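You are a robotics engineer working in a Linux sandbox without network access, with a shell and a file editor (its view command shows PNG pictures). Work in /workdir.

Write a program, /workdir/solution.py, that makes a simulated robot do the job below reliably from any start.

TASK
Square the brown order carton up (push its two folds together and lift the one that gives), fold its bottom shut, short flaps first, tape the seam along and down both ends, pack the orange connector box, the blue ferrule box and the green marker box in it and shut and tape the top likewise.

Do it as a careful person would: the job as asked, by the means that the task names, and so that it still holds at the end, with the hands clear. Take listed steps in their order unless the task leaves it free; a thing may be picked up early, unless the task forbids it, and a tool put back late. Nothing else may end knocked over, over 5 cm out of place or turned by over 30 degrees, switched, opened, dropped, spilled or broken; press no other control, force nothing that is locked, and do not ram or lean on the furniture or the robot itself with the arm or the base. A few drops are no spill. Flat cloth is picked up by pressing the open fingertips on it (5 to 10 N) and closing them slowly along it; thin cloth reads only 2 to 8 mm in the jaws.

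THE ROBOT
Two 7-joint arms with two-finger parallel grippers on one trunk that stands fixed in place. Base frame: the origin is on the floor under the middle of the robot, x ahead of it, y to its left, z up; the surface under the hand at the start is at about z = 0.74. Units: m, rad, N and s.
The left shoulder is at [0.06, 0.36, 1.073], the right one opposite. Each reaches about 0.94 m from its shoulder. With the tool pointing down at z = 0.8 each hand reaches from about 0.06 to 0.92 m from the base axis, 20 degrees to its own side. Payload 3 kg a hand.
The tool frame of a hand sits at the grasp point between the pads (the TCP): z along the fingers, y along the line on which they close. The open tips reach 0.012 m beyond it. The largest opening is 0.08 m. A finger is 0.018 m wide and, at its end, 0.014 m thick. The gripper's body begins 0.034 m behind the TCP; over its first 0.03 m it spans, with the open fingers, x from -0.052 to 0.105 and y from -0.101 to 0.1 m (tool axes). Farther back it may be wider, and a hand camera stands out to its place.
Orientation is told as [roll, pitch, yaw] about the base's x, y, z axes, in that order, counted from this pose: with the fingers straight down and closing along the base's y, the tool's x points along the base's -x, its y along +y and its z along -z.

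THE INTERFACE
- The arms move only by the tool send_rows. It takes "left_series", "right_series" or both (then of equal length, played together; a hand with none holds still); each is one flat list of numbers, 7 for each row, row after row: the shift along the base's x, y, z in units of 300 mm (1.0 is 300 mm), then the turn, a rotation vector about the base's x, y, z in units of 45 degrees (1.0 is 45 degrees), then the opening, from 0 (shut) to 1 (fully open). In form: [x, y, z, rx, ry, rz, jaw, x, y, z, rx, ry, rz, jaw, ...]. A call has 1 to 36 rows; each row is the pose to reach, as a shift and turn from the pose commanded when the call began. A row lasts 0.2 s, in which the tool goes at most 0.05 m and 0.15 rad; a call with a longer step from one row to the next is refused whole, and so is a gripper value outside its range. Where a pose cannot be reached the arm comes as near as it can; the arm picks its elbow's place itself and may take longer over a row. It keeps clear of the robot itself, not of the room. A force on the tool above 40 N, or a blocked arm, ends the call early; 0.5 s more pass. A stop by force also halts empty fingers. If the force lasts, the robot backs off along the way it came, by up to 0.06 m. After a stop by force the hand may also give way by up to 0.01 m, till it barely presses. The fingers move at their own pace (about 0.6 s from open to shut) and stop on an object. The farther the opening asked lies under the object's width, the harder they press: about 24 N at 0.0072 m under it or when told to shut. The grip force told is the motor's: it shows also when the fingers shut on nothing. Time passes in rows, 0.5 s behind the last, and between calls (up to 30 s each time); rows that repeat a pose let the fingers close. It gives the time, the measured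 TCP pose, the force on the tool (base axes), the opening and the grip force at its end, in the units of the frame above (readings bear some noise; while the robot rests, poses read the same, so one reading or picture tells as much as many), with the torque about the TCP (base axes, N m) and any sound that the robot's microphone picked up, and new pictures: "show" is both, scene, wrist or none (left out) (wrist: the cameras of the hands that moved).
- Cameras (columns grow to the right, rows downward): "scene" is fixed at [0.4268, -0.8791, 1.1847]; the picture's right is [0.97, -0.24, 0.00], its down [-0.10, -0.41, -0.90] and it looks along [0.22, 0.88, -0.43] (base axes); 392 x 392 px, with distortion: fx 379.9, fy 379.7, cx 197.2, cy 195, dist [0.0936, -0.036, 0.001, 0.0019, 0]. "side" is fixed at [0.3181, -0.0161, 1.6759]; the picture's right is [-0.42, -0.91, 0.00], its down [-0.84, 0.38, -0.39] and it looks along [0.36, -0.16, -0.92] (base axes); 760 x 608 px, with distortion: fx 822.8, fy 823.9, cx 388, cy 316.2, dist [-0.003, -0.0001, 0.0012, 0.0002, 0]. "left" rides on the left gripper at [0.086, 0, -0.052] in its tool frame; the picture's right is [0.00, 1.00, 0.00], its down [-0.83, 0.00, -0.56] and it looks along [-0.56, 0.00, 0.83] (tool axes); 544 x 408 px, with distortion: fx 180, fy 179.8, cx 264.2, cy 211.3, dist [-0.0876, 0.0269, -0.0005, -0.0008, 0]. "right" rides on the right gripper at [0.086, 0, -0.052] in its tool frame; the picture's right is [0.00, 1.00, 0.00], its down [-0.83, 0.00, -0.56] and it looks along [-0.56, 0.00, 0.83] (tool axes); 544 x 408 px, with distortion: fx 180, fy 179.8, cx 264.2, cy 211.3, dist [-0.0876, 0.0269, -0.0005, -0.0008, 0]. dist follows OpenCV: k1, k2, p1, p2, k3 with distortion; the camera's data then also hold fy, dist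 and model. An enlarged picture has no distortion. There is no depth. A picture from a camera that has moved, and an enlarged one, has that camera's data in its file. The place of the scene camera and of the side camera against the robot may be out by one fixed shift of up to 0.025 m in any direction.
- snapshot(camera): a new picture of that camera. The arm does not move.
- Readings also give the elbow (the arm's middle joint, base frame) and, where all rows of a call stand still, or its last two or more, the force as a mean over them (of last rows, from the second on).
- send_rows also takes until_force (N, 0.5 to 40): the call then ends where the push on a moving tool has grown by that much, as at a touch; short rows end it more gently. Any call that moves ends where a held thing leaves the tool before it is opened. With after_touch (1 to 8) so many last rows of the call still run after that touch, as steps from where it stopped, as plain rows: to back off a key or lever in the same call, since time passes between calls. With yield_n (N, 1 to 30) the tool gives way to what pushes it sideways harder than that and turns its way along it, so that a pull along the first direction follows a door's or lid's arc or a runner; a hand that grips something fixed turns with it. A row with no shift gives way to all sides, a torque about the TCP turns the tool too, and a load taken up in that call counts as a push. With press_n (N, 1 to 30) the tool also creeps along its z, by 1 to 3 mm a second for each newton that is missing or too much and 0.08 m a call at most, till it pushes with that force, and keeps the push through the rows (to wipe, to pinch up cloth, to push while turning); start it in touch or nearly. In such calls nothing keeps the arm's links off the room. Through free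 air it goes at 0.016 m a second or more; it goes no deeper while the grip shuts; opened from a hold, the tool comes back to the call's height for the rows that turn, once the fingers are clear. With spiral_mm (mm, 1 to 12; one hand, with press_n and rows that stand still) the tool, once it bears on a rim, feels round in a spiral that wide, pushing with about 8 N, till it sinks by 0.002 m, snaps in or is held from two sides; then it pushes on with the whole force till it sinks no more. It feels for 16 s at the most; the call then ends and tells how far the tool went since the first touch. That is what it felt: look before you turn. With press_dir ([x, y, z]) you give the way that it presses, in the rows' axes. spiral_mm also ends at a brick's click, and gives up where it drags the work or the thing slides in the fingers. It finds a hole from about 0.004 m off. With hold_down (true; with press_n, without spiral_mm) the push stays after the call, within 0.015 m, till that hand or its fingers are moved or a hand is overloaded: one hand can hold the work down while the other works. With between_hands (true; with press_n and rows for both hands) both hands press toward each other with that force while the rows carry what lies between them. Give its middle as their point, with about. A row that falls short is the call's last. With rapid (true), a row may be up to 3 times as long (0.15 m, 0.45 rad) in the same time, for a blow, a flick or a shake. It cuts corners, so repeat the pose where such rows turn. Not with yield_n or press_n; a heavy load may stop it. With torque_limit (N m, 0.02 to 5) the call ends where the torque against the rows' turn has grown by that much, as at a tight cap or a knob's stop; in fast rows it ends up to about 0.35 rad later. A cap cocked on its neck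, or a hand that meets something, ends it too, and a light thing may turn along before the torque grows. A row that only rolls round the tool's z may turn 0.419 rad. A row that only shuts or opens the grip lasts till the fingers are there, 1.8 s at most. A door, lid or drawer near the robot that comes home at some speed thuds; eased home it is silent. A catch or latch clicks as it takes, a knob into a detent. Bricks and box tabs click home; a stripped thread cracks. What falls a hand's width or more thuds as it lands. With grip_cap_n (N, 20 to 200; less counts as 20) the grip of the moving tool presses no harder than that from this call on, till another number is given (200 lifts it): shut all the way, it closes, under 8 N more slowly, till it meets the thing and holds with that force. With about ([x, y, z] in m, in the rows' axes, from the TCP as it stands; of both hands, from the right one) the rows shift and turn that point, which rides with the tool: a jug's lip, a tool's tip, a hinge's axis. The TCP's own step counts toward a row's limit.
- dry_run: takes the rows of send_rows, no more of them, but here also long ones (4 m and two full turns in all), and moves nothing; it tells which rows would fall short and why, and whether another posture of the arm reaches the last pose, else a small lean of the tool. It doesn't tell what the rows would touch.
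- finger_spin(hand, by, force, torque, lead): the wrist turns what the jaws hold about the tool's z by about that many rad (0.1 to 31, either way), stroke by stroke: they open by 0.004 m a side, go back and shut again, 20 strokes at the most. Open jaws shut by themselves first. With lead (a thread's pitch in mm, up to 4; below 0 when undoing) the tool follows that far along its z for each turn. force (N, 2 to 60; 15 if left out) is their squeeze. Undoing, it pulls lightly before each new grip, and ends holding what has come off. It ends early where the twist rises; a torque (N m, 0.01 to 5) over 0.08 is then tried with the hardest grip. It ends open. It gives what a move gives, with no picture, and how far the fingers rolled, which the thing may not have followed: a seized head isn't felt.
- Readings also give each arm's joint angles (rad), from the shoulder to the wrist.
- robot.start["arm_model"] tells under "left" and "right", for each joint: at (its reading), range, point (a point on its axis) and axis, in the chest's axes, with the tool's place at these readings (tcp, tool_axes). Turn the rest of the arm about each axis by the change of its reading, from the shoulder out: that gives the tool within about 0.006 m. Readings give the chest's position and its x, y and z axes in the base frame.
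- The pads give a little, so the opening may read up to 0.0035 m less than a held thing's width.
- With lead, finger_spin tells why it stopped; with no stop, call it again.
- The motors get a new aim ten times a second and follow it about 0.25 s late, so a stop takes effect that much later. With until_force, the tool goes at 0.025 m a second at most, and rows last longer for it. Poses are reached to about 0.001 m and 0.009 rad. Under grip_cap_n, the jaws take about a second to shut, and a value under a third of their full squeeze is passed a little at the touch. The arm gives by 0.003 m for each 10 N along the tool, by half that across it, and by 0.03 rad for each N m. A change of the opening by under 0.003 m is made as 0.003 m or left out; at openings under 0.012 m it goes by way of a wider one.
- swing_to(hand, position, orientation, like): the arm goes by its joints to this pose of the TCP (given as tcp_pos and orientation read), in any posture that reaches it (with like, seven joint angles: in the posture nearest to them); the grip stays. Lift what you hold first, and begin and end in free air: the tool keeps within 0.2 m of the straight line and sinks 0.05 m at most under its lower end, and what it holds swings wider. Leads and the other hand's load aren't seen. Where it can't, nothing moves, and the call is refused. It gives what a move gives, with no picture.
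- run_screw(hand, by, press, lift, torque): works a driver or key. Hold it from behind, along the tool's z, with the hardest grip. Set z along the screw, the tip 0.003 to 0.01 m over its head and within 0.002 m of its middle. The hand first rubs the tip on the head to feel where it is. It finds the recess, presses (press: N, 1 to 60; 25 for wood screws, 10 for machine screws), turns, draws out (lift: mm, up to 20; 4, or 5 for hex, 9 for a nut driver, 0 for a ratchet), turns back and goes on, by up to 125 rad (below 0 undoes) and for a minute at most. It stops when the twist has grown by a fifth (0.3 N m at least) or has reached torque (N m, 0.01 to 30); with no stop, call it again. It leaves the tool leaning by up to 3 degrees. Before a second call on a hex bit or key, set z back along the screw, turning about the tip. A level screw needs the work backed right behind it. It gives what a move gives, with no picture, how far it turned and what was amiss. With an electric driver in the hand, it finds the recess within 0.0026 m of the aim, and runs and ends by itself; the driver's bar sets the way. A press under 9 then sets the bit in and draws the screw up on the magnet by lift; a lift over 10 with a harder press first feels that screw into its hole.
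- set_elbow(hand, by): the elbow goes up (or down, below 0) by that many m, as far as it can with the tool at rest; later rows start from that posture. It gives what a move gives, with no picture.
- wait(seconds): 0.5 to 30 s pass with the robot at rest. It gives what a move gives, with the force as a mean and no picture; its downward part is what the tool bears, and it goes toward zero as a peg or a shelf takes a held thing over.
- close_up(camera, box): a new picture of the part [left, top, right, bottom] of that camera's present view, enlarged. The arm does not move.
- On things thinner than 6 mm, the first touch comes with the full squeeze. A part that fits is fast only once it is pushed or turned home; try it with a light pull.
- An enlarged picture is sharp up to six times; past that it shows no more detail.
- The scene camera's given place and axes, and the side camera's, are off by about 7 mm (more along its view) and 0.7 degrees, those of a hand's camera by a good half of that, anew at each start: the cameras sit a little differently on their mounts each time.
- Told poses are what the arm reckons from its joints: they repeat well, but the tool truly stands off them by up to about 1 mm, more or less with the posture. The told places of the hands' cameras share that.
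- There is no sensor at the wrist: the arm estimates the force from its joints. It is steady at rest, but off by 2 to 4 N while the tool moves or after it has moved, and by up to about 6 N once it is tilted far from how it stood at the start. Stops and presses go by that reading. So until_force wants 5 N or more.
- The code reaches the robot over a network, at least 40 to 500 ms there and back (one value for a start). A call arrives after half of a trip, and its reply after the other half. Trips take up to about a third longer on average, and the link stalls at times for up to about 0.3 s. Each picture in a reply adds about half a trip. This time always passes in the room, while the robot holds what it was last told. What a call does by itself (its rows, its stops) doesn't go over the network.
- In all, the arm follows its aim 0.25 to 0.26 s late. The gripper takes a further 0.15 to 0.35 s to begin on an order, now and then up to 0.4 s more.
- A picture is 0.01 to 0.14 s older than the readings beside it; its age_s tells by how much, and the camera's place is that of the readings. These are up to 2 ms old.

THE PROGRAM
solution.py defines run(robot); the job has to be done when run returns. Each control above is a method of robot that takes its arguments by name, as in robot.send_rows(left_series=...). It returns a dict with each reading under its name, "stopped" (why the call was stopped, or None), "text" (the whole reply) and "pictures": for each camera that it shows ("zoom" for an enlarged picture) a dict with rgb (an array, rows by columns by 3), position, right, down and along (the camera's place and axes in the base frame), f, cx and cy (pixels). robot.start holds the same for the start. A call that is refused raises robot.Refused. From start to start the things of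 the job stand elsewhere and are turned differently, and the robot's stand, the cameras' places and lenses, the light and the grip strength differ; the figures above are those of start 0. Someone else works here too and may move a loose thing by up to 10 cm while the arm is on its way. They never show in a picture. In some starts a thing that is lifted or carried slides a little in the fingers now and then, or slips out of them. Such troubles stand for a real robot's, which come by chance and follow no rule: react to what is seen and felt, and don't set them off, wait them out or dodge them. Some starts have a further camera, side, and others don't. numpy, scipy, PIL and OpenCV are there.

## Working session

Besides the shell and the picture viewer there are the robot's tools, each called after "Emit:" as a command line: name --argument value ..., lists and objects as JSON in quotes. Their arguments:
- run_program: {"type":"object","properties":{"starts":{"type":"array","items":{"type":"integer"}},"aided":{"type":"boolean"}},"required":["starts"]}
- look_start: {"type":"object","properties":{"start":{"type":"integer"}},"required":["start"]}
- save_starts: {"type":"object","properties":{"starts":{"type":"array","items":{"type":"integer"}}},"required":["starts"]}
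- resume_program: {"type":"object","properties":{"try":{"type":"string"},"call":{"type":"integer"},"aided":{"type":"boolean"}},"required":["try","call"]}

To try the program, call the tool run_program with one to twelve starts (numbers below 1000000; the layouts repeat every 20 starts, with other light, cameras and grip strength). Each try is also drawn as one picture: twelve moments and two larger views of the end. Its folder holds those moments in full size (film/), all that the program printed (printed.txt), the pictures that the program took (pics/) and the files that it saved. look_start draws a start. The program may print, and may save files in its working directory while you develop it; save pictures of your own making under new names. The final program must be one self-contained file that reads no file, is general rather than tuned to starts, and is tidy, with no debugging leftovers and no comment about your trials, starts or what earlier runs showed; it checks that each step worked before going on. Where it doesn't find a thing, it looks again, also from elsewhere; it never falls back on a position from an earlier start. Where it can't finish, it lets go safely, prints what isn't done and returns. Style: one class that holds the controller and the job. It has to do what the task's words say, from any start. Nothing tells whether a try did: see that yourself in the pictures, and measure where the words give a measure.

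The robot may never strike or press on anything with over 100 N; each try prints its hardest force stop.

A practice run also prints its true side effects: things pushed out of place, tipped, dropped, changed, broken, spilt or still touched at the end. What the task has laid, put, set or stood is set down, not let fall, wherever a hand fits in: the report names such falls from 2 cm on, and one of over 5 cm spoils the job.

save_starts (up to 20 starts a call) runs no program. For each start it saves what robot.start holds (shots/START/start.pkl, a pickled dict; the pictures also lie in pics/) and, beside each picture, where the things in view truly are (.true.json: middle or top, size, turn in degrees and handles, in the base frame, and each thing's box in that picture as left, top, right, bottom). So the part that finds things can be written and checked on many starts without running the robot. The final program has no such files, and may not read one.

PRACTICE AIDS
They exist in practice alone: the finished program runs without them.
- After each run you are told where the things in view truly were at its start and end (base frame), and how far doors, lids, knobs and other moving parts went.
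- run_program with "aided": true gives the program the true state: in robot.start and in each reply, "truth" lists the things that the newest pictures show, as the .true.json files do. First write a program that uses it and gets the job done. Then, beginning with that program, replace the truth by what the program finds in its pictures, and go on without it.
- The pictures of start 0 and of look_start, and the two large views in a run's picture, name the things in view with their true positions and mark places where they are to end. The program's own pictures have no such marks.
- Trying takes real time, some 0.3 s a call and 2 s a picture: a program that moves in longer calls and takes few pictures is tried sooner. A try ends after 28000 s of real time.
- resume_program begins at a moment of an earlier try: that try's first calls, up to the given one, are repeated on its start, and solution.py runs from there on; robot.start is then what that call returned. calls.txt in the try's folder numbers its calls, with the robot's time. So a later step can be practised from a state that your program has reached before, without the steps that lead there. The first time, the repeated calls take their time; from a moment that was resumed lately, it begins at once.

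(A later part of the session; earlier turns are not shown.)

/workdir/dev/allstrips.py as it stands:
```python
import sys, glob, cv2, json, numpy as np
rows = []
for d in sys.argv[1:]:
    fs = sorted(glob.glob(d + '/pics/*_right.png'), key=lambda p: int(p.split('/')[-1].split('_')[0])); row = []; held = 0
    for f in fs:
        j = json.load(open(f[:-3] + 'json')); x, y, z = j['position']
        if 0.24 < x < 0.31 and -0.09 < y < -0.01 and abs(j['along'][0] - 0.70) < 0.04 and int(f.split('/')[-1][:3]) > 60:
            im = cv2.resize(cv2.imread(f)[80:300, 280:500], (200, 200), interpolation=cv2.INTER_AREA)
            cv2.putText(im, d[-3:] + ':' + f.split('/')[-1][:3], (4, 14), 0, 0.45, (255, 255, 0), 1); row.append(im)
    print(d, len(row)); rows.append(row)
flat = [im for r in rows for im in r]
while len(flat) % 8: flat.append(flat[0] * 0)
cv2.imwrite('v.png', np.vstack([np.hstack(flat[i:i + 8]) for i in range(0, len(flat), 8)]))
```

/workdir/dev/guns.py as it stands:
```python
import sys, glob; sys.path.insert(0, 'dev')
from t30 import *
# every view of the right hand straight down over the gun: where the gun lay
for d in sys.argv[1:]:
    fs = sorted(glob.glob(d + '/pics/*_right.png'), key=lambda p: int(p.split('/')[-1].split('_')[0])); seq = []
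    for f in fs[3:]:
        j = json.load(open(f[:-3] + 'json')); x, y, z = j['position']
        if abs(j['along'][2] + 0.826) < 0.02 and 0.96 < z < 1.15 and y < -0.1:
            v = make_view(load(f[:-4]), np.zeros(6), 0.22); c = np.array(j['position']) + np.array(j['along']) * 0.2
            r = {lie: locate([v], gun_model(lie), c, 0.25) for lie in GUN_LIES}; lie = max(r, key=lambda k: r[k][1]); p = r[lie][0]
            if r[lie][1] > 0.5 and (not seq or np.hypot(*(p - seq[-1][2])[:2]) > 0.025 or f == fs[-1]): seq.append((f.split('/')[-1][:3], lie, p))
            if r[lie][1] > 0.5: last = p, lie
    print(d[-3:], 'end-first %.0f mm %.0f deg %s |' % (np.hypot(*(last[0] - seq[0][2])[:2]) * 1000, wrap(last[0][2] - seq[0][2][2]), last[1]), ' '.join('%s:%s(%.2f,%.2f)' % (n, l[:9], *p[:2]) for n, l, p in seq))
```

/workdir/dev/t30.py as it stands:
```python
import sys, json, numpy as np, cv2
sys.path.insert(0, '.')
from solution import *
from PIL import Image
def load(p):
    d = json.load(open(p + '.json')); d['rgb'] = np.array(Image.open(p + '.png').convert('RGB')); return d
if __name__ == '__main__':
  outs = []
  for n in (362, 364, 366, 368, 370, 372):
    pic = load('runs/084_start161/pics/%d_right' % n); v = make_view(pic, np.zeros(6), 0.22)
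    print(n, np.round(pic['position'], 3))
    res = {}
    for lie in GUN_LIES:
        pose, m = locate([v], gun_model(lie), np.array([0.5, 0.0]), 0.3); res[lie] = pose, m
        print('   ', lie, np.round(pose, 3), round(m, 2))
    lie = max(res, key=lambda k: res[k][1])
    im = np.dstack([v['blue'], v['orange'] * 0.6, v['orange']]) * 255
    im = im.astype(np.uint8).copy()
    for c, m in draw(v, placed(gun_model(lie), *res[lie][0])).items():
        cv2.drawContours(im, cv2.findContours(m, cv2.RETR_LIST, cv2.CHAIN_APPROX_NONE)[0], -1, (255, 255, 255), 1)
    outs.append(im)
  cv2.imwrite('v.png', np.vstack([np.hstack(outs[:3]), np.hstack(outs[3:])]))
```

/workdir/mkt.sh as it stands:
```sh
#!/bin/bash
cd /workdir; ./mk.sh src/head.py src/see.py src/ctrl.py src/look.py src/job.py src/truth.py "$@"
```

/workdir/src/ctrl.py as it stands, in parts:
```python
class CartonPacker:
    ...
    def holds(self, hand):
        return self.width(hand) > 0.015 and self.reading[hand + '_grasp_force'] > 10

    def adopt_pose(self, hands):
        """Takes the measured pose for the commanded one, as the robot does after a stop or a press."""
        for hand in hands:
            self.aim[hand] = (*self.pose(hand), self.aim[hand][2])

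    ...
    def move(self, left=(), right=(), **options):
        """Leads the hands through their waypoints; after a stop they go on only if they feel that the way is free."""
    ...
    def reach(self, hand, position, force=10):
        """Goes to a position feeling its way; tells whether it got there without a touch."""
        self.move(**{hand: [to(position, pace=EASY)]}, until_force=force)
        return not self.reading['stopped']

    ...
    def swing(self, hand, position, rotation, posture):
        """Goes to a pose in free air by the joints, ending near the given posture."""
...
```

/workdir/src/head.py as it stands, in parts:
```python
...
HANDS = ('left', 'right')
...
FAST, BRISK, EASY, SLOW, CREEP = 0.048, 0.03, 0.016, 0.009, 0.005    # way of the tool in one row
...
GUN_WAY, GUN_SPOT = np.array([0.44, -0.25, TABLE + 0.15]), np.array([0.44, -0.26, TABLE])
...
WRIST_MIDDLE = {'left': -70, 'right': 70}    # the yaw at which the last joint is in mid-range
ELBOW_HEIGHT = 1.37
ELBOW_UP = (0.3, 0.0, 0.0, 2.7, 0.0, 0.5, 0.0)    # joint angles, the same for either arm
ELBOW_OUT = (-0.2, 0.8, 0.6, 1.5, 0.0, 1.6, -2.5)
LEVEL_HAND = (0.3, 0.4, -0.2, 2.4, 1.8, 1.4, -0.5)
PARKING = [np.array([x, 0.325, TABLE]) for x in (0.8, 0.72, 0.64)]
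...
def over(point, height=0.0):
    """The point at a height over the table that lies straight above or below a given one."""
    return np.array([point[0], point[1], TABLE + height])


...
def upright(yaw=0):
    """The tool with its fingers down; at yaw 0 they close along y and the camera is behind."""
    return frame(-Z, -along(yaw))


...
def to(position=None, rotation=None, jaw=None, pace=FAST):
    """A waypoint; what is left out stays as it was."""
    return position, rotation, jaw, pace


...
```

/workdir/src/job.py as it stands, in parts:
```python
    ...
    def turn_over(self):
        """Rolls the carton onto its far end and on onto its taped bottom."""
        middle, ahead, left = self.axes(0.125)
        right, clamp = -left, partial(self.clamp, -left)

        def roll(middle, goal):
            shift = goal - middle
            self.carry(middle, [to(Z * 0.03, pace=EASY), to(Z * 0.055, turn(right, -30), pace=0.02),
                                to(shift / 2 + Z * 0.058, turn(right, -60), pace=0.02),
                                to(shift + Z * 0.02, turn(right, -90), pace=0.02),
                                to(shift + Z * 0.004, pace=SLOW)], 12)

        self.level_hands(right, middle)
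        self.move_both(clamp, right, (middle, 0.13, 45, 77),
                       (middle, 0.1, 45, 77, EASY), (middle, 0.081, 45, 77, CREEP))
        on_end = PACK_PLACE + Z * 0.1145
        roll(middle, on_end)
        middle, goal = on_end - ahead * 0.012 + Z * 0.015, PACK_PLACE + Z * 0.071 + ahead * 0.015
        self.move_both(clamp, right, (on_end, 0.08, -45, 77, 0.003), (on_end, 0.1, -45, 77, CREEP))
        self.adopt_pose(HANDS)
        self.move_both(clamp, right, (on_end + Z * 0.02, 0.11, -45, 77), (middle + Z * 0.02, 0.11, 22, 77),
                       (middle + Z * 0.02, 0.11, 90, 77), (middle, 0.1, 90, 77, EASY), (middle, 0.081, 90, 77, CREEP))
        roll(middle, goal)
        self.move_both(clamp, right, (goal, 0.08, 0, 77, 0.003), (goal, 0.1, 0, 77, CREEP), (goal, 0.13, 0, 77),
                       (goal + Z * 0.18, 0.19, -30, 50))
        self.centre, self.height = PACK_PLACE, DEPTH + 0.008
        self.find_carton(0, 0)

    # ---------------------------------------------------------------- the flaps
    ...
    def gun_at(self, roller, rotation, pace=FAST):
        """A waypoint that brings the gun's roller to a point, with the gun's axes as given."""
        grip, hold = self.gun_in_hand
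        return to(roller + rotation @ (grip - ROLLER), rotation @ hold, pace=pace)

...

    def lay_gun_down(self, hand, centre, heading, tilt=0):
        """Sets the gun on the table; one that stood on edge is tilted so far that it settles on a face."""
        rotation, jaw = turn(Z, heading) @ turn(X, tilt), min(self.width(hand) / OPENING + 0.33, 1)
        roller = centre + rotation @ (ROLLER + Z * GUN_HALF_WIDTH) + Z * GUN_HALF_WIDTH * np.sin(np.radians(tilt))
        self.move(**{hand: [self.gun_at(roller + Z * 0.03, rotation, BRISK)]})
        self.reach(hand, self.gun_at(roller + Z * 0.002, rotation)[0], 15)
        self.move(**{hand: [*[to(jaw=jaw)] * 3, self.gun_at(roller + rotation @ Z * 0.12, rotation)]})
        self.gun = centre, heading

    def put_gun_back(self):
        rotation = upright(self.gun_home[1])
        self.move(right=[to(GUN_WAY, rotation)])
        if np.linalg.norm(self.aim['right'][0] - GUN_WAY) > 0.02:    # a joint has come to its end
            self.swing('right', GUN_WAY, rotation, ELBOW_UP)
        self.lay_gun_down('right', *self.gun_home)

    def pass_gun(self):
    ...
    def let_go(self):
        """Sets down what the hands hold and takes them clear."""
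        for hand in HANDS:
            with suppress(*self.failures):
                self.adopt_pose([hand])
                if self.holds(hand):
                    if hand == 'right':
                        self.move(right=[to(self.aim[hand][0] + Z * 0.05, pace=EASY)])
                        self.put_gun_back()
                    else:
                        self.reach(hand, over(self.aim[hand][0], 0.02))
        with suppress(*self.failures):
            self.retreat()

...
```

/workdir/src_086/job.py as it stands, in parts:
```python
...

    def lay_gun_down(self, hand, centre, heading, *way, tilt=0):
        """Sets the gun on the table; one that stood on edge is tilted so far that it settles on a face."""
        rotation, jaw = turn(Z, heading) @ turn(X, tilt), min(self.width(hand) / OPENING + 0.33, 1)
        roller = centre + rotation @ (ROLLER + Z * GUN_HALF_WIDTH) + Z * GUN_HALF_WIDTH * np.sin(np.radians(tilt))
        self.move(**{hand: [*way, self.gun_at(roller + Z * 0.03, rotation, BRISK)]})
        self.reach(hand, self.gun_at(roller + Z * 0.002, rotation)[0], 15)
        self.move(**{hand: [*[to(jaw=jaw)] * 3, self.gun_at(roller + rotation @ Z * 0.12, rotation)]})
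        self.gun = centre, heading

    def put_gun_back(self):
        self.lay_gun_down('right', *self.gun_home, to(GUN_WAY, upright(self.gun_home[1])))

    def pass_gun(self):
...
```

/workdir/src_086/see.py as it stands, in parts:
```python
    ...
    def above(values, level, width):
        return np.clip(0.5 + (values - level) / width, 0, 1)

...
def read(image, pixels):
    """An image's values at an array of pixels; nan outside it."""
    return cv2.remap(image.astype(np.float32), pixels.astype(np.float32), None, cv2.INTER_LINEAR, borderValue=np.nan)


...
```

Emit:
resume_program --try "089_start190" --call 273

```text
start 190: the program ran to its end; ended at 702 s after 12 calls; force stops 0; side effects: oc gun is still touched; picture: runs/094_start190/film.png
truly, at the start (base frame, m): brown order carton middle [0.425, -0.161, 0.742], turned 8.0 degrees; orange connector box middle [0.448, 0.199, 0.76], turned 109.0 degrees; brown order carton inside top [0.431, -0.205, 0.823], turned 8.0 degrees; blue ferrule box middle [0.418, 0.071, 0.758], turned -64.0 degrees; green marker box middle [0.62, 0.143, 0.756], turned -21.0 degrees; brown order carton left bottom flap middle [0.407, -0.252, 0.748], turned to 0.0 degrees (shut 90.0, open 0.0); brown order carton front bottom flap middle [0.437, -0.251, 0.742], turned to 0.0 degrees (shut 90.0, open 0.0); brown order carton left wall middle [0.395, -0.165, 0.748], turned to 2.0 degrees (shut 90.0, open 0.0); brown order carton back top flap middle [0.571, -0.049, 0.751], turned to 0.0 degrees (shut 90.0, open 0.0); brown order carton right top flap middle [0.601, -0.048, 0.745], turned to -0.0 degrees (shut 90.0, open 0.0); brown order carton back bottom flap middle [0.596, -0.23, 0.751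], turned to 0.0 degrees (shut 90.0, open 0.0); brown order carton back wall middle [0.583, -0.139, 0.751], turned to 178.0 degrees (shut 90.0, open 0.0); brown order carton left top flap middle [0.383, -0.078, 0.748], turned to 0.0 degrees (shut 90.0, open 0.0); brown order carton front top flap middle [0.412, -0.07, 0.742], turned to 0.0 degrees (shut 90.0, open 0.0); blue tape gun middle [0.417, -0.598, 0.769], turned 2.0 degrees; carton leaflet middle [0.857, -0.126, 0.873], turned -85.0 degrees
truly, at the end (base frame, m): brown order carton middle [0.481, 0.199, 0.792], turned 14.0 degrees; blue tape gun middle [0.308, 0.069, 0.939], turned 15.0 degrees; brown order carton right wall middle [0.612, 0.148, 0.792], turned to 87.6 degrees (shut 90.0, open 0.0); brown order carton right top flap middle [0.573, 0.136, 0.839], turned to 89.8 degrees (shut 90.0, open 0.0); brown order carton right bottom flap middle [0.573, 0.136, 0.745], turned to 89.7 degrees (shut 90.0, open 0.0); brown order carton back top flap middle [0.517, 0.081, 0.843], turned to 90.1 degrees (shut 90.0, open 0.0); brown order carton front top flap middle [0.491, 0.16, 0.843], turned to 90.1 degrees (shut 90.0, open 0.0); brown order carton back wall middle [0.527, 0.042, 0.792], turned to 92.4 degrees (shut 90.0, open 0.0); brown order carton front bottom flap middle [0.491, 0.16, 0.742], turned to 90.0 degrees (shut 90.0, open 0.0); brown order carton left top flap middle [0.434, 0.105, 0.839], turned to 89.8 degrees (shut 90.0, open 0.0); brown order carton left wall middle [0.395, 0.093, 0.792], turned to 87.6 degrees (shut 90.0, open 0.0); carton leaflet middle [0.857, -0.126, 0.873], turned -85.0 degrees
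truly, parts that move: brown order carton left bottom flap turns from 90 (shut) to 0 (open) degrees: 0 at the start, 0 to 0 on the way, 0 at the end; brown order carton front bottom flap turns from 90 (shut) to 0 (open) degrees: 0 at the start, 0 to 90 on the way, 90 at the end; brown order carton left wall turns from 90 (shut) to 0 (open) degrees: 2 at the start, 2 to 87.6 on the way, 87.6 at the end; brown order carton back top flap turns from 90 (shut) to 0 (open) degrees: 0 at the start, 0 to 90.2 on the way, 90.1 at the end; brown order carton right top flap turns from 90 (shut) to 0 (open) degrees: -0 at the start, -0 to 89.9 on the way, 89.8 at the end; brown order carton back bottom flap turns from 90 (shut) to 0 (open) degrees: 0 at the start, 0 to 0 on the way, 0 at the end; brown order carton back wall turns from 90 (shut) to 0 (open) degrees: 178 at the start, 92.4 to 178 on the way, 92.4 at the end; brown order carton left top flap turns from 90 (shut) to 0 (open) degrees: 0 at the start, 0 to 89.9 on the way, 89.8 at the end
```

```bash
cd /workdir; cat runs/094_start190/log.txt | cut -c1-230 | tail -n +18
```

```text
      q [ 2.53 -1.69 -2.35  2.5  -1.72 -0.4   1.29]
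#7 t698 tape_down<go |r p[0.283 0.069 0.949] e[-13.4  -3.1  -9.3] F[-5. -3. -3.] w22.0 g43 M[-0.4  0.7 -0.3] right hand out of reach, approached as far as the arm can: row 5 (row 5: joint 6, 7 at its end (1 is at the shoulder); sh
      q [ 2.64 -1.38 -2.2   2.45 -1.64 -0.57  2.09]
#8 t699 tape_down<go |r p[0.282 0.07  0.95 ] e[-35.8  -8.1 -19.1] w22.0 g43 M[-0.5  0.6 -0.3] right hand out of reach, approached as far as the arm can: row 2 (row 2: joint 6, 7 at its end (1 is at the shoulder); short by 0.018 m 
      q [ 2.64 -1.39 -2.19  2.45 -1.64 -0.57  2.08]
#9 t700 tape_down<go |r p[0.284 0.07  0.951] e[-57.5 -13.8 -24.7] w22.0 g43 M[-0.4  0.6 -0.3] right hand out of reach, approached as far as the arm can: row 1 (row 1: joint 6, 7 at its end (1 is at the shoulder); short by 0.015 m 
      q [ 2.64 -1.39 -2.19  2.46 -1.62 -0.56  2.08]
#10 t701 tape_down<go |l p[0.641 0.157 0.856] e[  0.3   0.2 -93.8] |r p[0.27  0.066 0.957] e[-137.5  141.1  -78.8] w22.0 g43 M[-0.4  0.2 -0.4] right hand out of reach, approached as far as the arm can: row 2 (row 2: joint 6, 7 at 
      q [ 2.63 -1.37 -2.19  2.52 -1.56 -0.57  2.08]
#11 t702 put_gun_back<go |r p[0.271 0.062 0.956] e[-168.7  312.2   66.4] w22.0 g43 M[-0.3  0.3 -0.4] right hand out of reach, approached as far as the arm can: row 1 (row 1: joint 6, 7 at its end (1 is at the shoulder); short by 0
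      q [ 2.62 -1.34 -2.19  2.52 -1.56 -0.57  2.08]
FAILED Refused('it found no way there; nothing moved')
```

```bash
cd /workdir; python - <<'E'
p='src/job.py'; s=open(p).read()
def rep(a,b):
    global s
    assert a in s,a; s=s.replace(a,b)
rep('def lay_gun_down(self, hand, centre, heading, tilt=0):','def lay_gun_down(self, hand, centre, heading, *way, tilt=0):')
rep('''        self.move(**{hand: [self.gun_at(roller + Z * 0.03, rotation, BRISK)]})
''','''        above = self.gun_at(roller + Z * 0.03, rotation, BRISK)
        self.move(**{hand: [*way, above]})
        if np.linalg.norm(self.aim[hand][0] - above[0]) > 0.03:
            raise RuntimeError('the arm does not reach the place for the tape gun')
''')
rep('''        rotation = upright(self.gun_home[1])
        self.move(right=[to(GUN_WAY, rotation)])
        if np.linalg.norm(self.aim['right'][0] - GUN_WAY) > 0.02:    # a joint has come to its end
            self.swing('right', GUN_WAY, rotation, ELBOW_UP)
        self.lay_gun_down('right', *self.gun_home)
''','''        self.lay_gun_down('right', *self.gun_home, to(GUN_WAY, upright(self.gun_home[1])))
''')
rep('''        for hand in HANDS:
            with suppress(*self.failures):
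                self.adopt_pose([hand])
                if self.holds(hand):
                    if hand == 'right':
                        self.move(right=[to(self.aim[hand][0] + Z * 0.05, pace=EASY)])
                        self.put_gun_back()
                    else:
                        self.reach(hand, over(self.aim[hand][0], 0.02))
''','''        self.adopt_pose(HANDS)
        with suppress(*self.failures):
            if self.holds('right') and self.gun_home:
                self.move(right=[to(self.aim['right'][0] + Z * 0.05, pace=EASY)])
                self.put_gun_back()
        for hand in filter(self.holds, HANDS):
            with suppress(*self.failures):
                self.reach(hand, over(self.aim[hand][0], 0.02))
''')
open(p,'w').write(s)
p='src/head.py'; s=open(p).read()
rep('''ELBOW_HEIGHT = 1.37
ELBOW_UP = (0.3, 0.0, 0.0, 2.7, 0.0, 0.5, 0.0)    # joint angles, the same for either arm
ELBOW_OUT = (-0.2, 0.8, 0.6, 1.5, 0.0, 1.6, -2.5)
''','''ELBOW_HEIGHT = 1.38                          # with the elbow over the arm
ELBOW_OUT = (-0.2, 0.8, 0.6, 1.5, 0.0, 1.6, -2.5)    # joint angles, the same for either arm
''')
open(p,'w').write(s)
E
diff -r src src_086 | grep -v '^Only'; ./mkt.sh; python dev/mock.py 10 2>&1 | head -30; ./mkf.sh; python dev/allstrips.py runs/089_start1*; python dev/guns.py runs/089_start1*
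```

```text
diff -r src/ctrl.py src_086/ctrl.py
134,141d133
< 
<     def raise_elbow(self, hand):
<         """Lifts a low elbow, which would lead the wrist to its ends, while the hand rests with its load."""
<         lack = ELBOW_HEIGHT - self.reading[hand + '_elbow'][2]
<         if lack > 0.03:
<             self.reading = self.robot.set_elbow(hand=hand, by=lack)
<             if not self.holds(hand):
<                 raise InterruptedError('the load left the %s hand' % hand)
diff -r src/head.py src_086/head.py
55d54
< ELBOW_HEIGHT = 1.38                          # with the elbow over the arm
diff -r src/job.py src_086/job.py
6c6
<         for attempt in range(7):
---
>         for attempt in range(6):
23,24c23
<             free = self.reach('left', grip)
<             if free and self.box_between_fingers(name):
---
>             if self.reach('left', grip) and self.box_between_fingers(name):
29,30d27
<             if not free and attempt in (2, 4):
<                 self.drag_box(name)
33,43d29
<     def drag_box(self, name):
<         """Makes room for the fingers: their shut tips press on a box and drag it away from its nearest neighbour."""
<         centre, heading = self.boxes[name]
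<         away = min((centre - place for other, (place, _) in self.boxes.items() if other != name), key=np.linalg.norm)
<         away, top = away * 0.03 / np.linalg.norm(away), centre + Z * (self.sizes[name][2] + 0.018)
<         self.move([to(jaw=0), to(top + Z * 0.02), to(top, pace=SLOW)])
<         self.move([to()] * 8 + [to(top + away, pace=CREEP)], press_n=8, press_dir=[0, 0, -1])
<         self.move([to(top + away + Z * 0.07)])
<         self.adopt_pose(['left'])
<         self.boxes[name] = centre + away, heading
< 
371,374c357
<         above = self.gun_at(roller + Z * 0.03, rotation, BRISK)
<         self.move(**{hand: [*way, above]})
<         if np.linalg.norm(self.aim[hand][0] - above[0]) > 0.03:
<             raise RuntimeError('the arm does not reach the place for the tape gun')
---
>         self.move(**{hand: [*way, self.gun_at(roller + Z * 0.03, rotation, BRISK)]})
467d449
<             self.raise_elbow('right')
551,556c533
<         self.adopt_pose(HANDS)
<         with suppress(*self.failures):
<             if self.holds('right') and self.gun_home:
<                 self.move(right=[to(self.aim['right'][0] + Z * 0.05, pace=EASY)])
<                 self.put_gun_back()
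<         for hand in filter(self.holds, HANDS):
---
>         for hand in HANDS:
558c535,541
<                 self.reach(hand, over(self.aim[hand][0], 0.02))
---
>                 self.adopt_pose([hand])
>                 if self.holds(hand):
>                     if hand == 'right':
>                         self.move(right=[to(self.aim[hand][0] + Z * 0.05, pace=EASY)])
>                         self.put_gun_back()
>                     else:
>                         self.reach(hand, over(self.aim[hand][0], 0.02))
mock 10: calls 80, t 168 swings 8 Traceback gun[0][:2], 3), round(s.gun[1]), s.off('blue tape gun', s.gun))
    ~~~~~~~~~~~~~~~~^^^^^^
  File "/workdir/solution.py", line 566, in find_gun
    self.gun_lie, self.gun = self.seek(hand, {lie: gun_model(lie) for lie in GUN_LIES}, self.gun[0], seam)
                             ~~~~~~~~~^^^^^^^^^^^^^^^^^^^^^^^^^^^^^^^^^^^^^^^^^^^^^^^^^^^^^^^^^^^^^^^^^^^^
  File "/workdir/solution.py", line 542, in seek
    for colour, mask in draw(view, ignored).items():
                        ~~~~^^^^^^^^^^^^^^^
  File "/workdir/solution.py", line 243, in draw
    masks = {colour: np.zeros(view['light'].shape, np.uint8) for colour, _ in parts}
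                              ~~~~^^^^^^^^^
KeyError: 'light'


carry_box left elbow 0.166 L10 #13 row 13 [ 0. 1. 0. 1.3 -0. 0.8 -1.5]
square_up left table 0.004 L10 #44 row 24 cam
overlook left mast 0.005 L10 #47 row 10 fore
bend_flaps arms 0.018 L10 #66 row 34 fore wrist
bend_flaps spheres 0.023 L10 #66 row 34 fore l7
runs/089_start184 4
runs/089_start185 4
runs/089_start186 4
runs/089_start187 4
runs/089_start188 4
runs/089_start189 0
runs/089_start190 3
runs/089_start191 6
runs/089_start192 4
runs/089_start193 4
runs/089_start194 6
runs/089_start195 4
184 end-first 2 mm 1 deg right face | 107:right fac(0.59,-0.57)
185 end-first 6 mm -0 deg right face | 095:right fac(0.61,-0.45)
186 end-first 2 mm 1 deg right face | 096:right fac(0.59,-0.38)
187 end-first 5 mm -0 deg right face | 095:right fac(0.63,-0.52)
188 end-first 5 mm -0 deg right face | 096:right fac(0.61,-0.54)Traceback (most recent call last):
  File "/workdir/dev/guns.py", line 13, in <module>
    print(d[-3:], 'end-first %.0f mm %.0f deg %s |' % (np.hypot(*(last[0] - seq[0][2])[:2]) * 1000, wrap(last[0][2] - seq[0][2][2]), last[1]), ' '.join('%s:%s(%.2f,%.2f)' % (n, l[:9], *p[:2]) for n, l, p in seq))
                                                                            ~~~^^^
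IndexError: list index out of range
```

View /workdir/v.png

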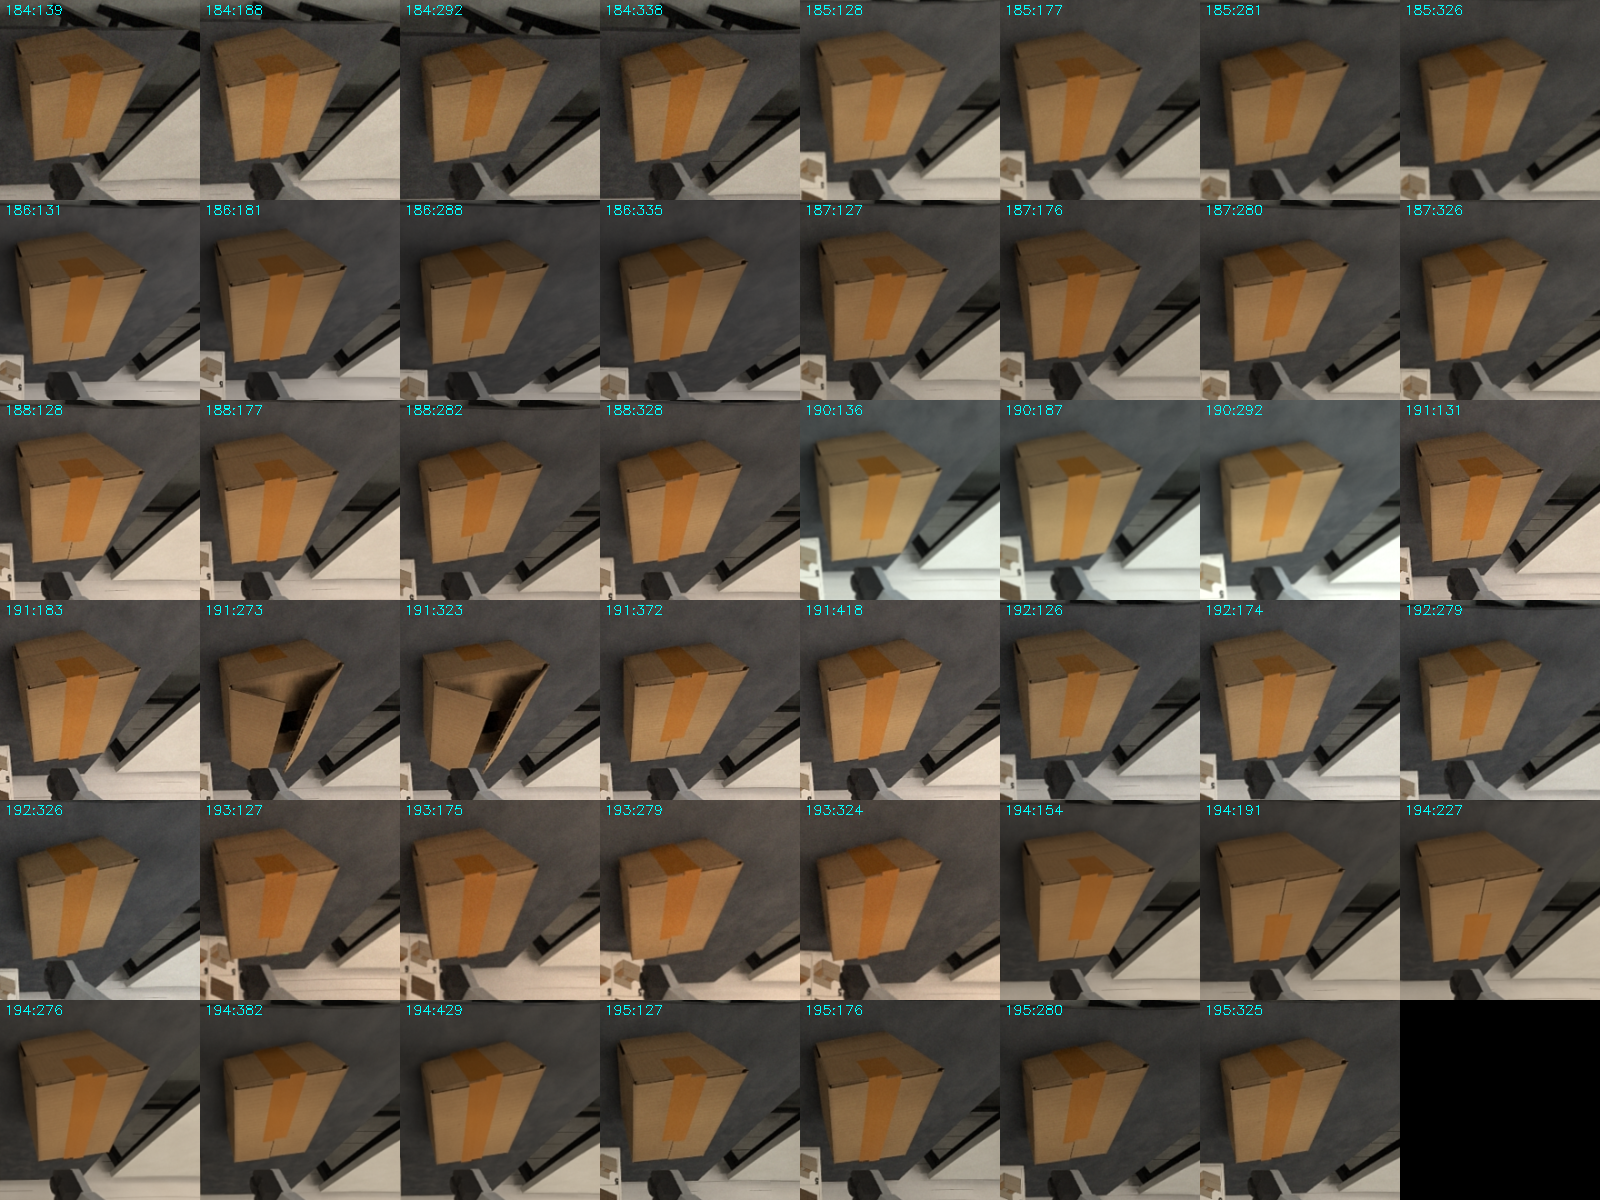

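```bash
cd /workdir; cat dev/guns.py; python dev/guns.py runs/089_start19[1-5]; grep -c "class Dev" solution.py; mkdir -p src_095; cp src/*.py src_095/; cp solution.py src_095/solution_clean.py
```

```text
import sys, glob; sys.path.insert(0, 'dev')
from t30 import *
# every view of the right hand straight down over the gun: where the gun lay
for d in sys.argv[1:]:
    fs = sorted(glob.glob(d + '/pics/*_right.png'), key=lambda p: int(p.split('/')[-1].split('_')[0])); seq = []
    for f in fs[3:]:
        j = json.load(open(f[:-3] + 'json')); x, y, z = j['position']
        if abs(j['along'][2] + 0.826) < 0.02 and 0.96 < z < 1.15 and y < -0.1:
            v = make_view(load(f[:-4]), np.zeros(6), 0.22); c = np.array(j['position']) + np.array(j['along']) * 0.2
            r = {lie: locate([v], gun_model(lie), c, 0.25) for lie in GUN_LIES}; lie = max(r, key=lambda k: r[k][1]); p = r[lie][0]
            if r[lie][1] > 0.5 and (not seq or np.hypot(*(p - seq[-1][2])[:2]) > 0.025 or f == fs[-1]): seq.append((f.split('/')[-1][:3], lie, p))
            if r[lie][1] > 0.5: last = p, lie
    print(d[-3:], 'end-first %.0f mm %.0f deg %s |' % (np.hypot(*(last[0] - seq[0][2])[:2]) * 1000, wrap(last[0][2] - seq[0][2][2]), last[1]), ' '.join('%s:%s(%.2f,%.2f)' % (n, l[:9], *p[:2]) for n, l, p in seq))
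191 end-first 5 mm 0 deg right face | 096:right fac(0.61,-0.60) 267:right fac(0.63,-0.54) 269:right fac(0.61,-0.61) 291:right fac(0.44,-0.05) 313:right fac(0.61,-0.60)
192 end-first 2 mm -0 deg right face | 093:right fac(0.56,-0.50)
193 end-first 3 mm -0 deg right face | 094:right fac(0.49,-0.42)
194 end-first 4 mm -6 deg right face | 107:right fac(0.58,-0.56) 208:right fac(0.52,-0.51) 222:right fac(0.58,-0.56)
195 end-first 5 mm -0 deg right face | 094:right fac(0.52,-0.47)
0
```

Emit:
run_program --starts '[196,197,198,199,200,201,202,203,204,205,209,210]'

```text
start 196: the program ran to its end; ended at 546 s after 218 calls; force stops 0; side effects: none; picture: runs/095_start196/film.png
truly, at the start (base frame, m): brown order carton middle [0.484, -0.185, 0.742], turned -108.0 degrees; orange connector box middle [0.308, 0.077, 0.76], turned -113.0 degrees; brown order carton inside top [0.442, -0.172, 0.823], turned -108.0 degrees; blue ferrule box middle [0.615, 0.023, 0.758], turned 81.0 degrees; green marker box middle [0.472, 0.118, 0.756], turned 180.0 degrees; brown order carton back wall middle [0.436, -0.338, 0.751], turned to 178.0 degrees (shut 90.0, open 0.0); brown order carton back bottom flap middle [0.349, -0.31, 0.751], turned to 0.0 degrees (shut 90.0, open 0.0); brown order carton back top flap middle [0.523, -0.365, 0.751], turned to 0.0 degrees (shut 90.0, open 0.0); brown order carton right bottom flap middle [0.343, -0.34, 0.745], turned to -0.0 degrees (shut 90.0, open 0.0); brown order carton left wall middle [0.494, -0.157, 0.748], turned to 2.0 degrees (shut 90.0, open 0.0); brown order carton front bottom flap middle [0.397, -0.158, 0.742], turned to 0.0 degrees (shut 90.0, open 0.0); brown order carton front top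 flap middle [0.572, -0.213, 0.742], turned to 0.0 degrees (shut 90.0, open 0.0); brown order carton left bottom flap middle [0.41, -0.13, 0.748], turned to 0.0 degrees (shut 90.0, open 0.0); brown order carton left top flap middle [0.577, -0.183, 0.748], turned to 0.0 degrees (shut 90.0, open 0.0); carton leaflet middle [0.799, -0.28, 0.873], turned -90.0 degrees; blue tape gun middle [0.424, -0.616, 0.769], turned 10.0 degrees
truly, at the end (base frame, m): brown order carton middle [0.455, 0.0, 0.792], turned -176.0 degrees; orange connector box middle [0.472, 0.112, 0.767], turned -81.0 degrees; brown order carton inside top [0.449, 0.081, 0.748], turned -176.0 degrees; blue ferrule box middle [0.384, 0.081, 0.765], turned 96.0 degrees; green marker box middle [0.529, 0.092, 0.763], turned 97.0 degrees; brown order carton front top flap middle [0.457, -0.028, 0.872], turned to -44.0 degrees (shut 90.0, open 0.0); brown order carton back top flap middle [0.434, 0.2, 0.859], turned to -67.4 degrees (shut 90.0, open 0.0); brown order carton right top flap middle [0.369, 0.077, 0.86], turned to 58.7 degrees (shut 90.0, open 0.0); brown order carton left top flap middle [0.523, 0.086, 0.86], turned to 58.7 degrees (shut 90.0, open 0.0); brown order carton back wall middle [0.437, 0.163, 0.792], turned to 92.4 degrees (shut 90.0, open 0.0); brown order carton right wall middle [0.334, 0.073, 0.792], turned to 87.6 degrees (shut 90.0, open 0.0); brown order carton left wall middle [0.558, 0.089, 0.792], turned to 87.6 degrees (shut 90.0, open 0.0); brown order carton back bottom flap middle [0.44, 0.122, 0.742], turned to 90.0 degrees (shut 90.0, open 0.0); brown order carton front bottom flap middle [0.452, 0.041, 0.742], turned to 90.1 degrees (shut 90.0, open 0.0); brown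 order carton right bottom flap middle [0.375, 0.078, 0.745], turned to 89.8 degrees (shut 90.0, open 0.0); brown order carton left bottom flap middle [0.517, 0.085, 0.745], turned to 89.8 degrees (shut 90.0, open 0.0)
truly, parts that move: brown order carton back wall turns from 90 (shut) to 0 (open) degrees: 178 at the start, 89.9 to 178 on the way, 92.4 at the end; brown order carton back bottom flap turns from 90 (shut) to 0 (open) degrees: 0 at the start, 0 to 90.3 on the way, 90 at the end; brown order carton back top flap turns from 90 (shut) to 0 (open) degrees: 0 at the start, -122.1 to 1.4 on the way, -67.4 at the end; brown order carton right bottom flap turns from 90 (shut) to 0 (open) degrees: -0 at the start, -0 to 164.4 on the way, 89.8 at the end; brown order carton left wall turns from 90 (shut) to 0 (open) degrees: 2 at the start, 2 to 90.1 on the way, 87.6 at the end; brown order carton front bottom flap turns from 90 (shut) to 0 (open) degrees: 0 at the start, -0.1 to 90.3 on the way, 90.1 at the end; brown order carton front top flap turns from 90 (shut) to 0 (open) degrees: 0 at the start, -44.6 to 1.3 on the way, -44 at the end; brown order carton left bottom flap turns from 90 (shut) to 0 (open) degrees: 0 at the start, 0 to 165.7 on the way, 89.8 at the end
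Stopped: the flaps do not stay as they are bent. Not done: fold the top, tape the top.

start 197: the program ran to its end; ended at 788 s after 291 calls; force stops 0; side effects: none; picture: runs/095_start197/film.png
truly, at the start (base frame, m): brown order carton middle [0.394, -0.118, 0.742], turned -100.0 degrees; orange connector box middle [0.446, 0.136, 0.76], turned -171.0 degrees; brown order carton inside top [0.351, -0.11, 0.823], turned -100.0 degrees; blue ferrule box middle [0.326, 0.223, 0.758], turned 141.0 degrees; green marker box middle [0.649, 0.158, 0.756], turned 18.0 degrees; carton leaflet middle [0.723, -0.205, 0.873], turned -90.0 degrees; brown order carton back top flap middle [0.456, -0.292, 0.751], turned to 0.0 degrees (shut 90.0, open 0.0); brown order carton front top flap middle [0.484, -0.134, 0.742], turned to 0.0 degrees (shut 90.0, open 0.0); brown order carton left top flap middle [0.486, -0.104, 0.748], turned to 0.0 degrees (shut 90.0, open 0.0); brown order carton back wall middle [0.366, -0.275, 0.751], turned to 178.0 degrees (shut 90.0, open 0.0); blue tape gun middle [0.454, -0.494, 0.769], turned -1.0 degrees; brown order carton left wall middle [0.4, -0.088, 0.748], turned to 2.0 degrees (shut 90.0, open 0.0); brown order carton back bottom flap middle [0.276, -0.259, 0.751], turned to 0.0 degrees (shut 90.0, open 0.0)
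truly, at the end (base frame, m): brown order carton middle [0.481, 0.2, 0.792], turned 13.0 degrees; orange connector box middle [0.501, 0.117, 0.763], turned -77.0 degrees; brown order carton inside top [0.5, 0.121, 0.748], turned 13.0 degrees; green marker box middle [0.427, 0.101, 0.763], turned -78.0 degrees; brown order carton left top flap middle [0.433, 0.107, 0.839], turned to 89.8 degrees (shut 90.0, open 0.0); brown order carton front top flap middle [0.491, 0.161, 0.843], turned to 90.1 degrees (shut 90.0, open 0.0); brown order carton back top flap middle [0.515, 0.082, 0.843], turned to 90.1 degrees (shut 90.0, open 0.0); brown order carton left wall middle [0.394, 0.096, 0.792], turned to 87.6 degrees (shut 90.0, open 0.0); brown order carton back wall middle [0.524, 0.042, 0.792], turned to 92.4 degrees (shut 90.0, open 0.0); brown order carton right top flap middle [0.573, 0.136, 0.839], turned to 89.8 degrees (shut 90.0, open 0.0); brown order carton left bottom flap middle [0.433, 0.107, 0.745], turned to 89.7 degrees (shut 90.0, open 0.0); brown order carton front bottom flap middle [0.491, 0.161, 0.742], turned to 90.0 degrees (shut 90.0, open 0.0); brown order carton back bottom flap middle [0.515, 0.082, 0.742], turned to 90.0 degrees (shut 90.0, open 0.0); brown order carton right wall middle [0.612, 0.146, 0.792], turned to 87.6 degrees (shut 90.0, open 0.0); carton leaflet middle [0.723, -0.205, 0.873], turned -90.0 degrees
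truly, parts that move: brown order carton back top flap turns from 90 (shut) to 0 (open) degrees: 0 at the start, -44.2 to 90.3 on the way, 90.1 at the end; brown order carton front top flap turns from 90 (shut) to 0 (open) degrees: 0 at the start, -44.4 to 90.3 on the way, 90.1 at the end; brown order carton left top flap turns from 90 (shut) to 0 (open) degrees: 0 at the start, -42.9 to 102.8 on the way, 89.8 at the end; brown order carton back wall turns from 90 (shut) to 0 (open) degrees: 178 at the start, 89.8 to 178 on the way, 92.4 at the end; brown order carton left wall turns from 90 (shut) to 0 (open) degrees: 2 at the start, 2 to 90.2 on the way, 87.6 at the end; brown order carton back bottom flap turns from 90 (shut) to 0 (open) degrees: 0 at the start, -0.3 to 90.3 on the way, 90 at the end; brown order carton front bottom flap turns from 90 (shut) to 0 (open) degrees: 0 at the start, -0.5 to 90.3 on the way, 90 at the end; brown order carton left bottom flap turns from 90 (shut) to 0 (open) degrees: 0 at the start, 0 to 167.2 on the way, 89.7 at the end
The carton is packed and taped.

start 198: the program ran to its end; ended at 734 s after 291 calls; force stops 0; side effects: none; picture: runs/095_start198/film.png
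truly, at the start (base frame, m): brown order carton middle [0.549, -0.192, 0.742], turned -91.0 degrees; orange connector box middle [0.49, 0.146, 0.76], turned 115.0 degrees; brown order carton inside top [0.504, -0.191, 0.823], turned -91.0 degrees; blue ferrule box middle [0.344, 0.098, 0.758], turned -116.0 degrees; green marker box middle [0.592, 0.098, 0.756], turned -107.0 degrees; brown order carton back wall middle [0.545, -0.352, 0.751], turned to 178.0 degrees (shut 90.0, open 0.0); brown order carton back top flap middle [0.637, -0.354, 0.751], turned to 0.0 degrees (shut 90.0, open 0.0); brown order carton back bottom flap middle [0.454, -0.35, 0.751], turned to 0.0 degrees (shut 90.0, open 0.0); brown order carton left wall middle [0.55, -0.162, 0.748], turned to 2.0 degrees (shut 90.0, open 0.0); brown order carton front top flap middle [0.64, -0.194, 0.742], turned to 0.0 degrees (shut 90.0, open 0.0); brown order carton left top flap middle [0.637, -0.164, 0.748], turned to 0.0 degrees (shut 90.0, open 0.0); brown order carton front bottom flap middle [0.458, -0.19, 0.742], turned to 0.0 degrees (shut 90.0, open 0.0); brown order carton left bottom flap middle [0.462, -0.16, 0.748], turned to 0.0 degrees (shut 90.0, open 0.0); carton leaflet middle [0.851, -0.245, 0.873], turned -109.0 degrees; blue tape gun middle [0.535, -0.607, 0.769], turned 18.0 degrees
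truly, at the end (base frame, m): brown order carton middle [0.483, 0.2, 0.792], turned 14.0 degrees; orange connector box middle [0.503, 0.115, 0.763], turned -75.0 degrees; blue ferrule box middle [0.572, 0.136, 0.765], turned 104.0 degrees; green marker box middle [0.431, 0.098, 0.763], turned 104.0 degrees; brown order carton left top flap middle [0.436, 0.106, 0.839], turned to 89.8 degrees (shut 90.0, open 0.0); brown order carton front top flap middle [0.492, 0.161, 0.843], turned to 90.1 degrees (shut 90.0, open 0.0); brown order carton back top flap middle [0.518, 0.083, 0.843], turned to 90.1 degrees (shut 90.0, open 0.0); brown order carton left wall middle [0.397, 0.095, 0.792], turned to 87.6 degrees (shut 90.0, open 0.0); brown order carton back wall middle [0.528, 0.043, 0.792], turned to 92.4 degrees (shut 90.0, open 0.0); brown order carton right top flap middle [0.575, 0.137, 0.839], turned to 89.8 degrees (shut 90.0, open 0.0); brown order carton left bottom flap middle [0.436, 0.106, 0.745], turned to 89.7 degrees (shut 90.0, open 0.0); brown order carton front bottom flap middle [0.492, 0.161, 0.742], turned to 90.0 degrees (shut 90.0, open 0.0); brown order carton back bottom flap middle [0.518, 0.083, 0.742], turned to 90.0 degrees (shut 90.0, open 0.0); brown order carton right wall middle [0.614, 0.148, 0.792], turned to 87.6 degrees (shut 90.0, open 0.0)
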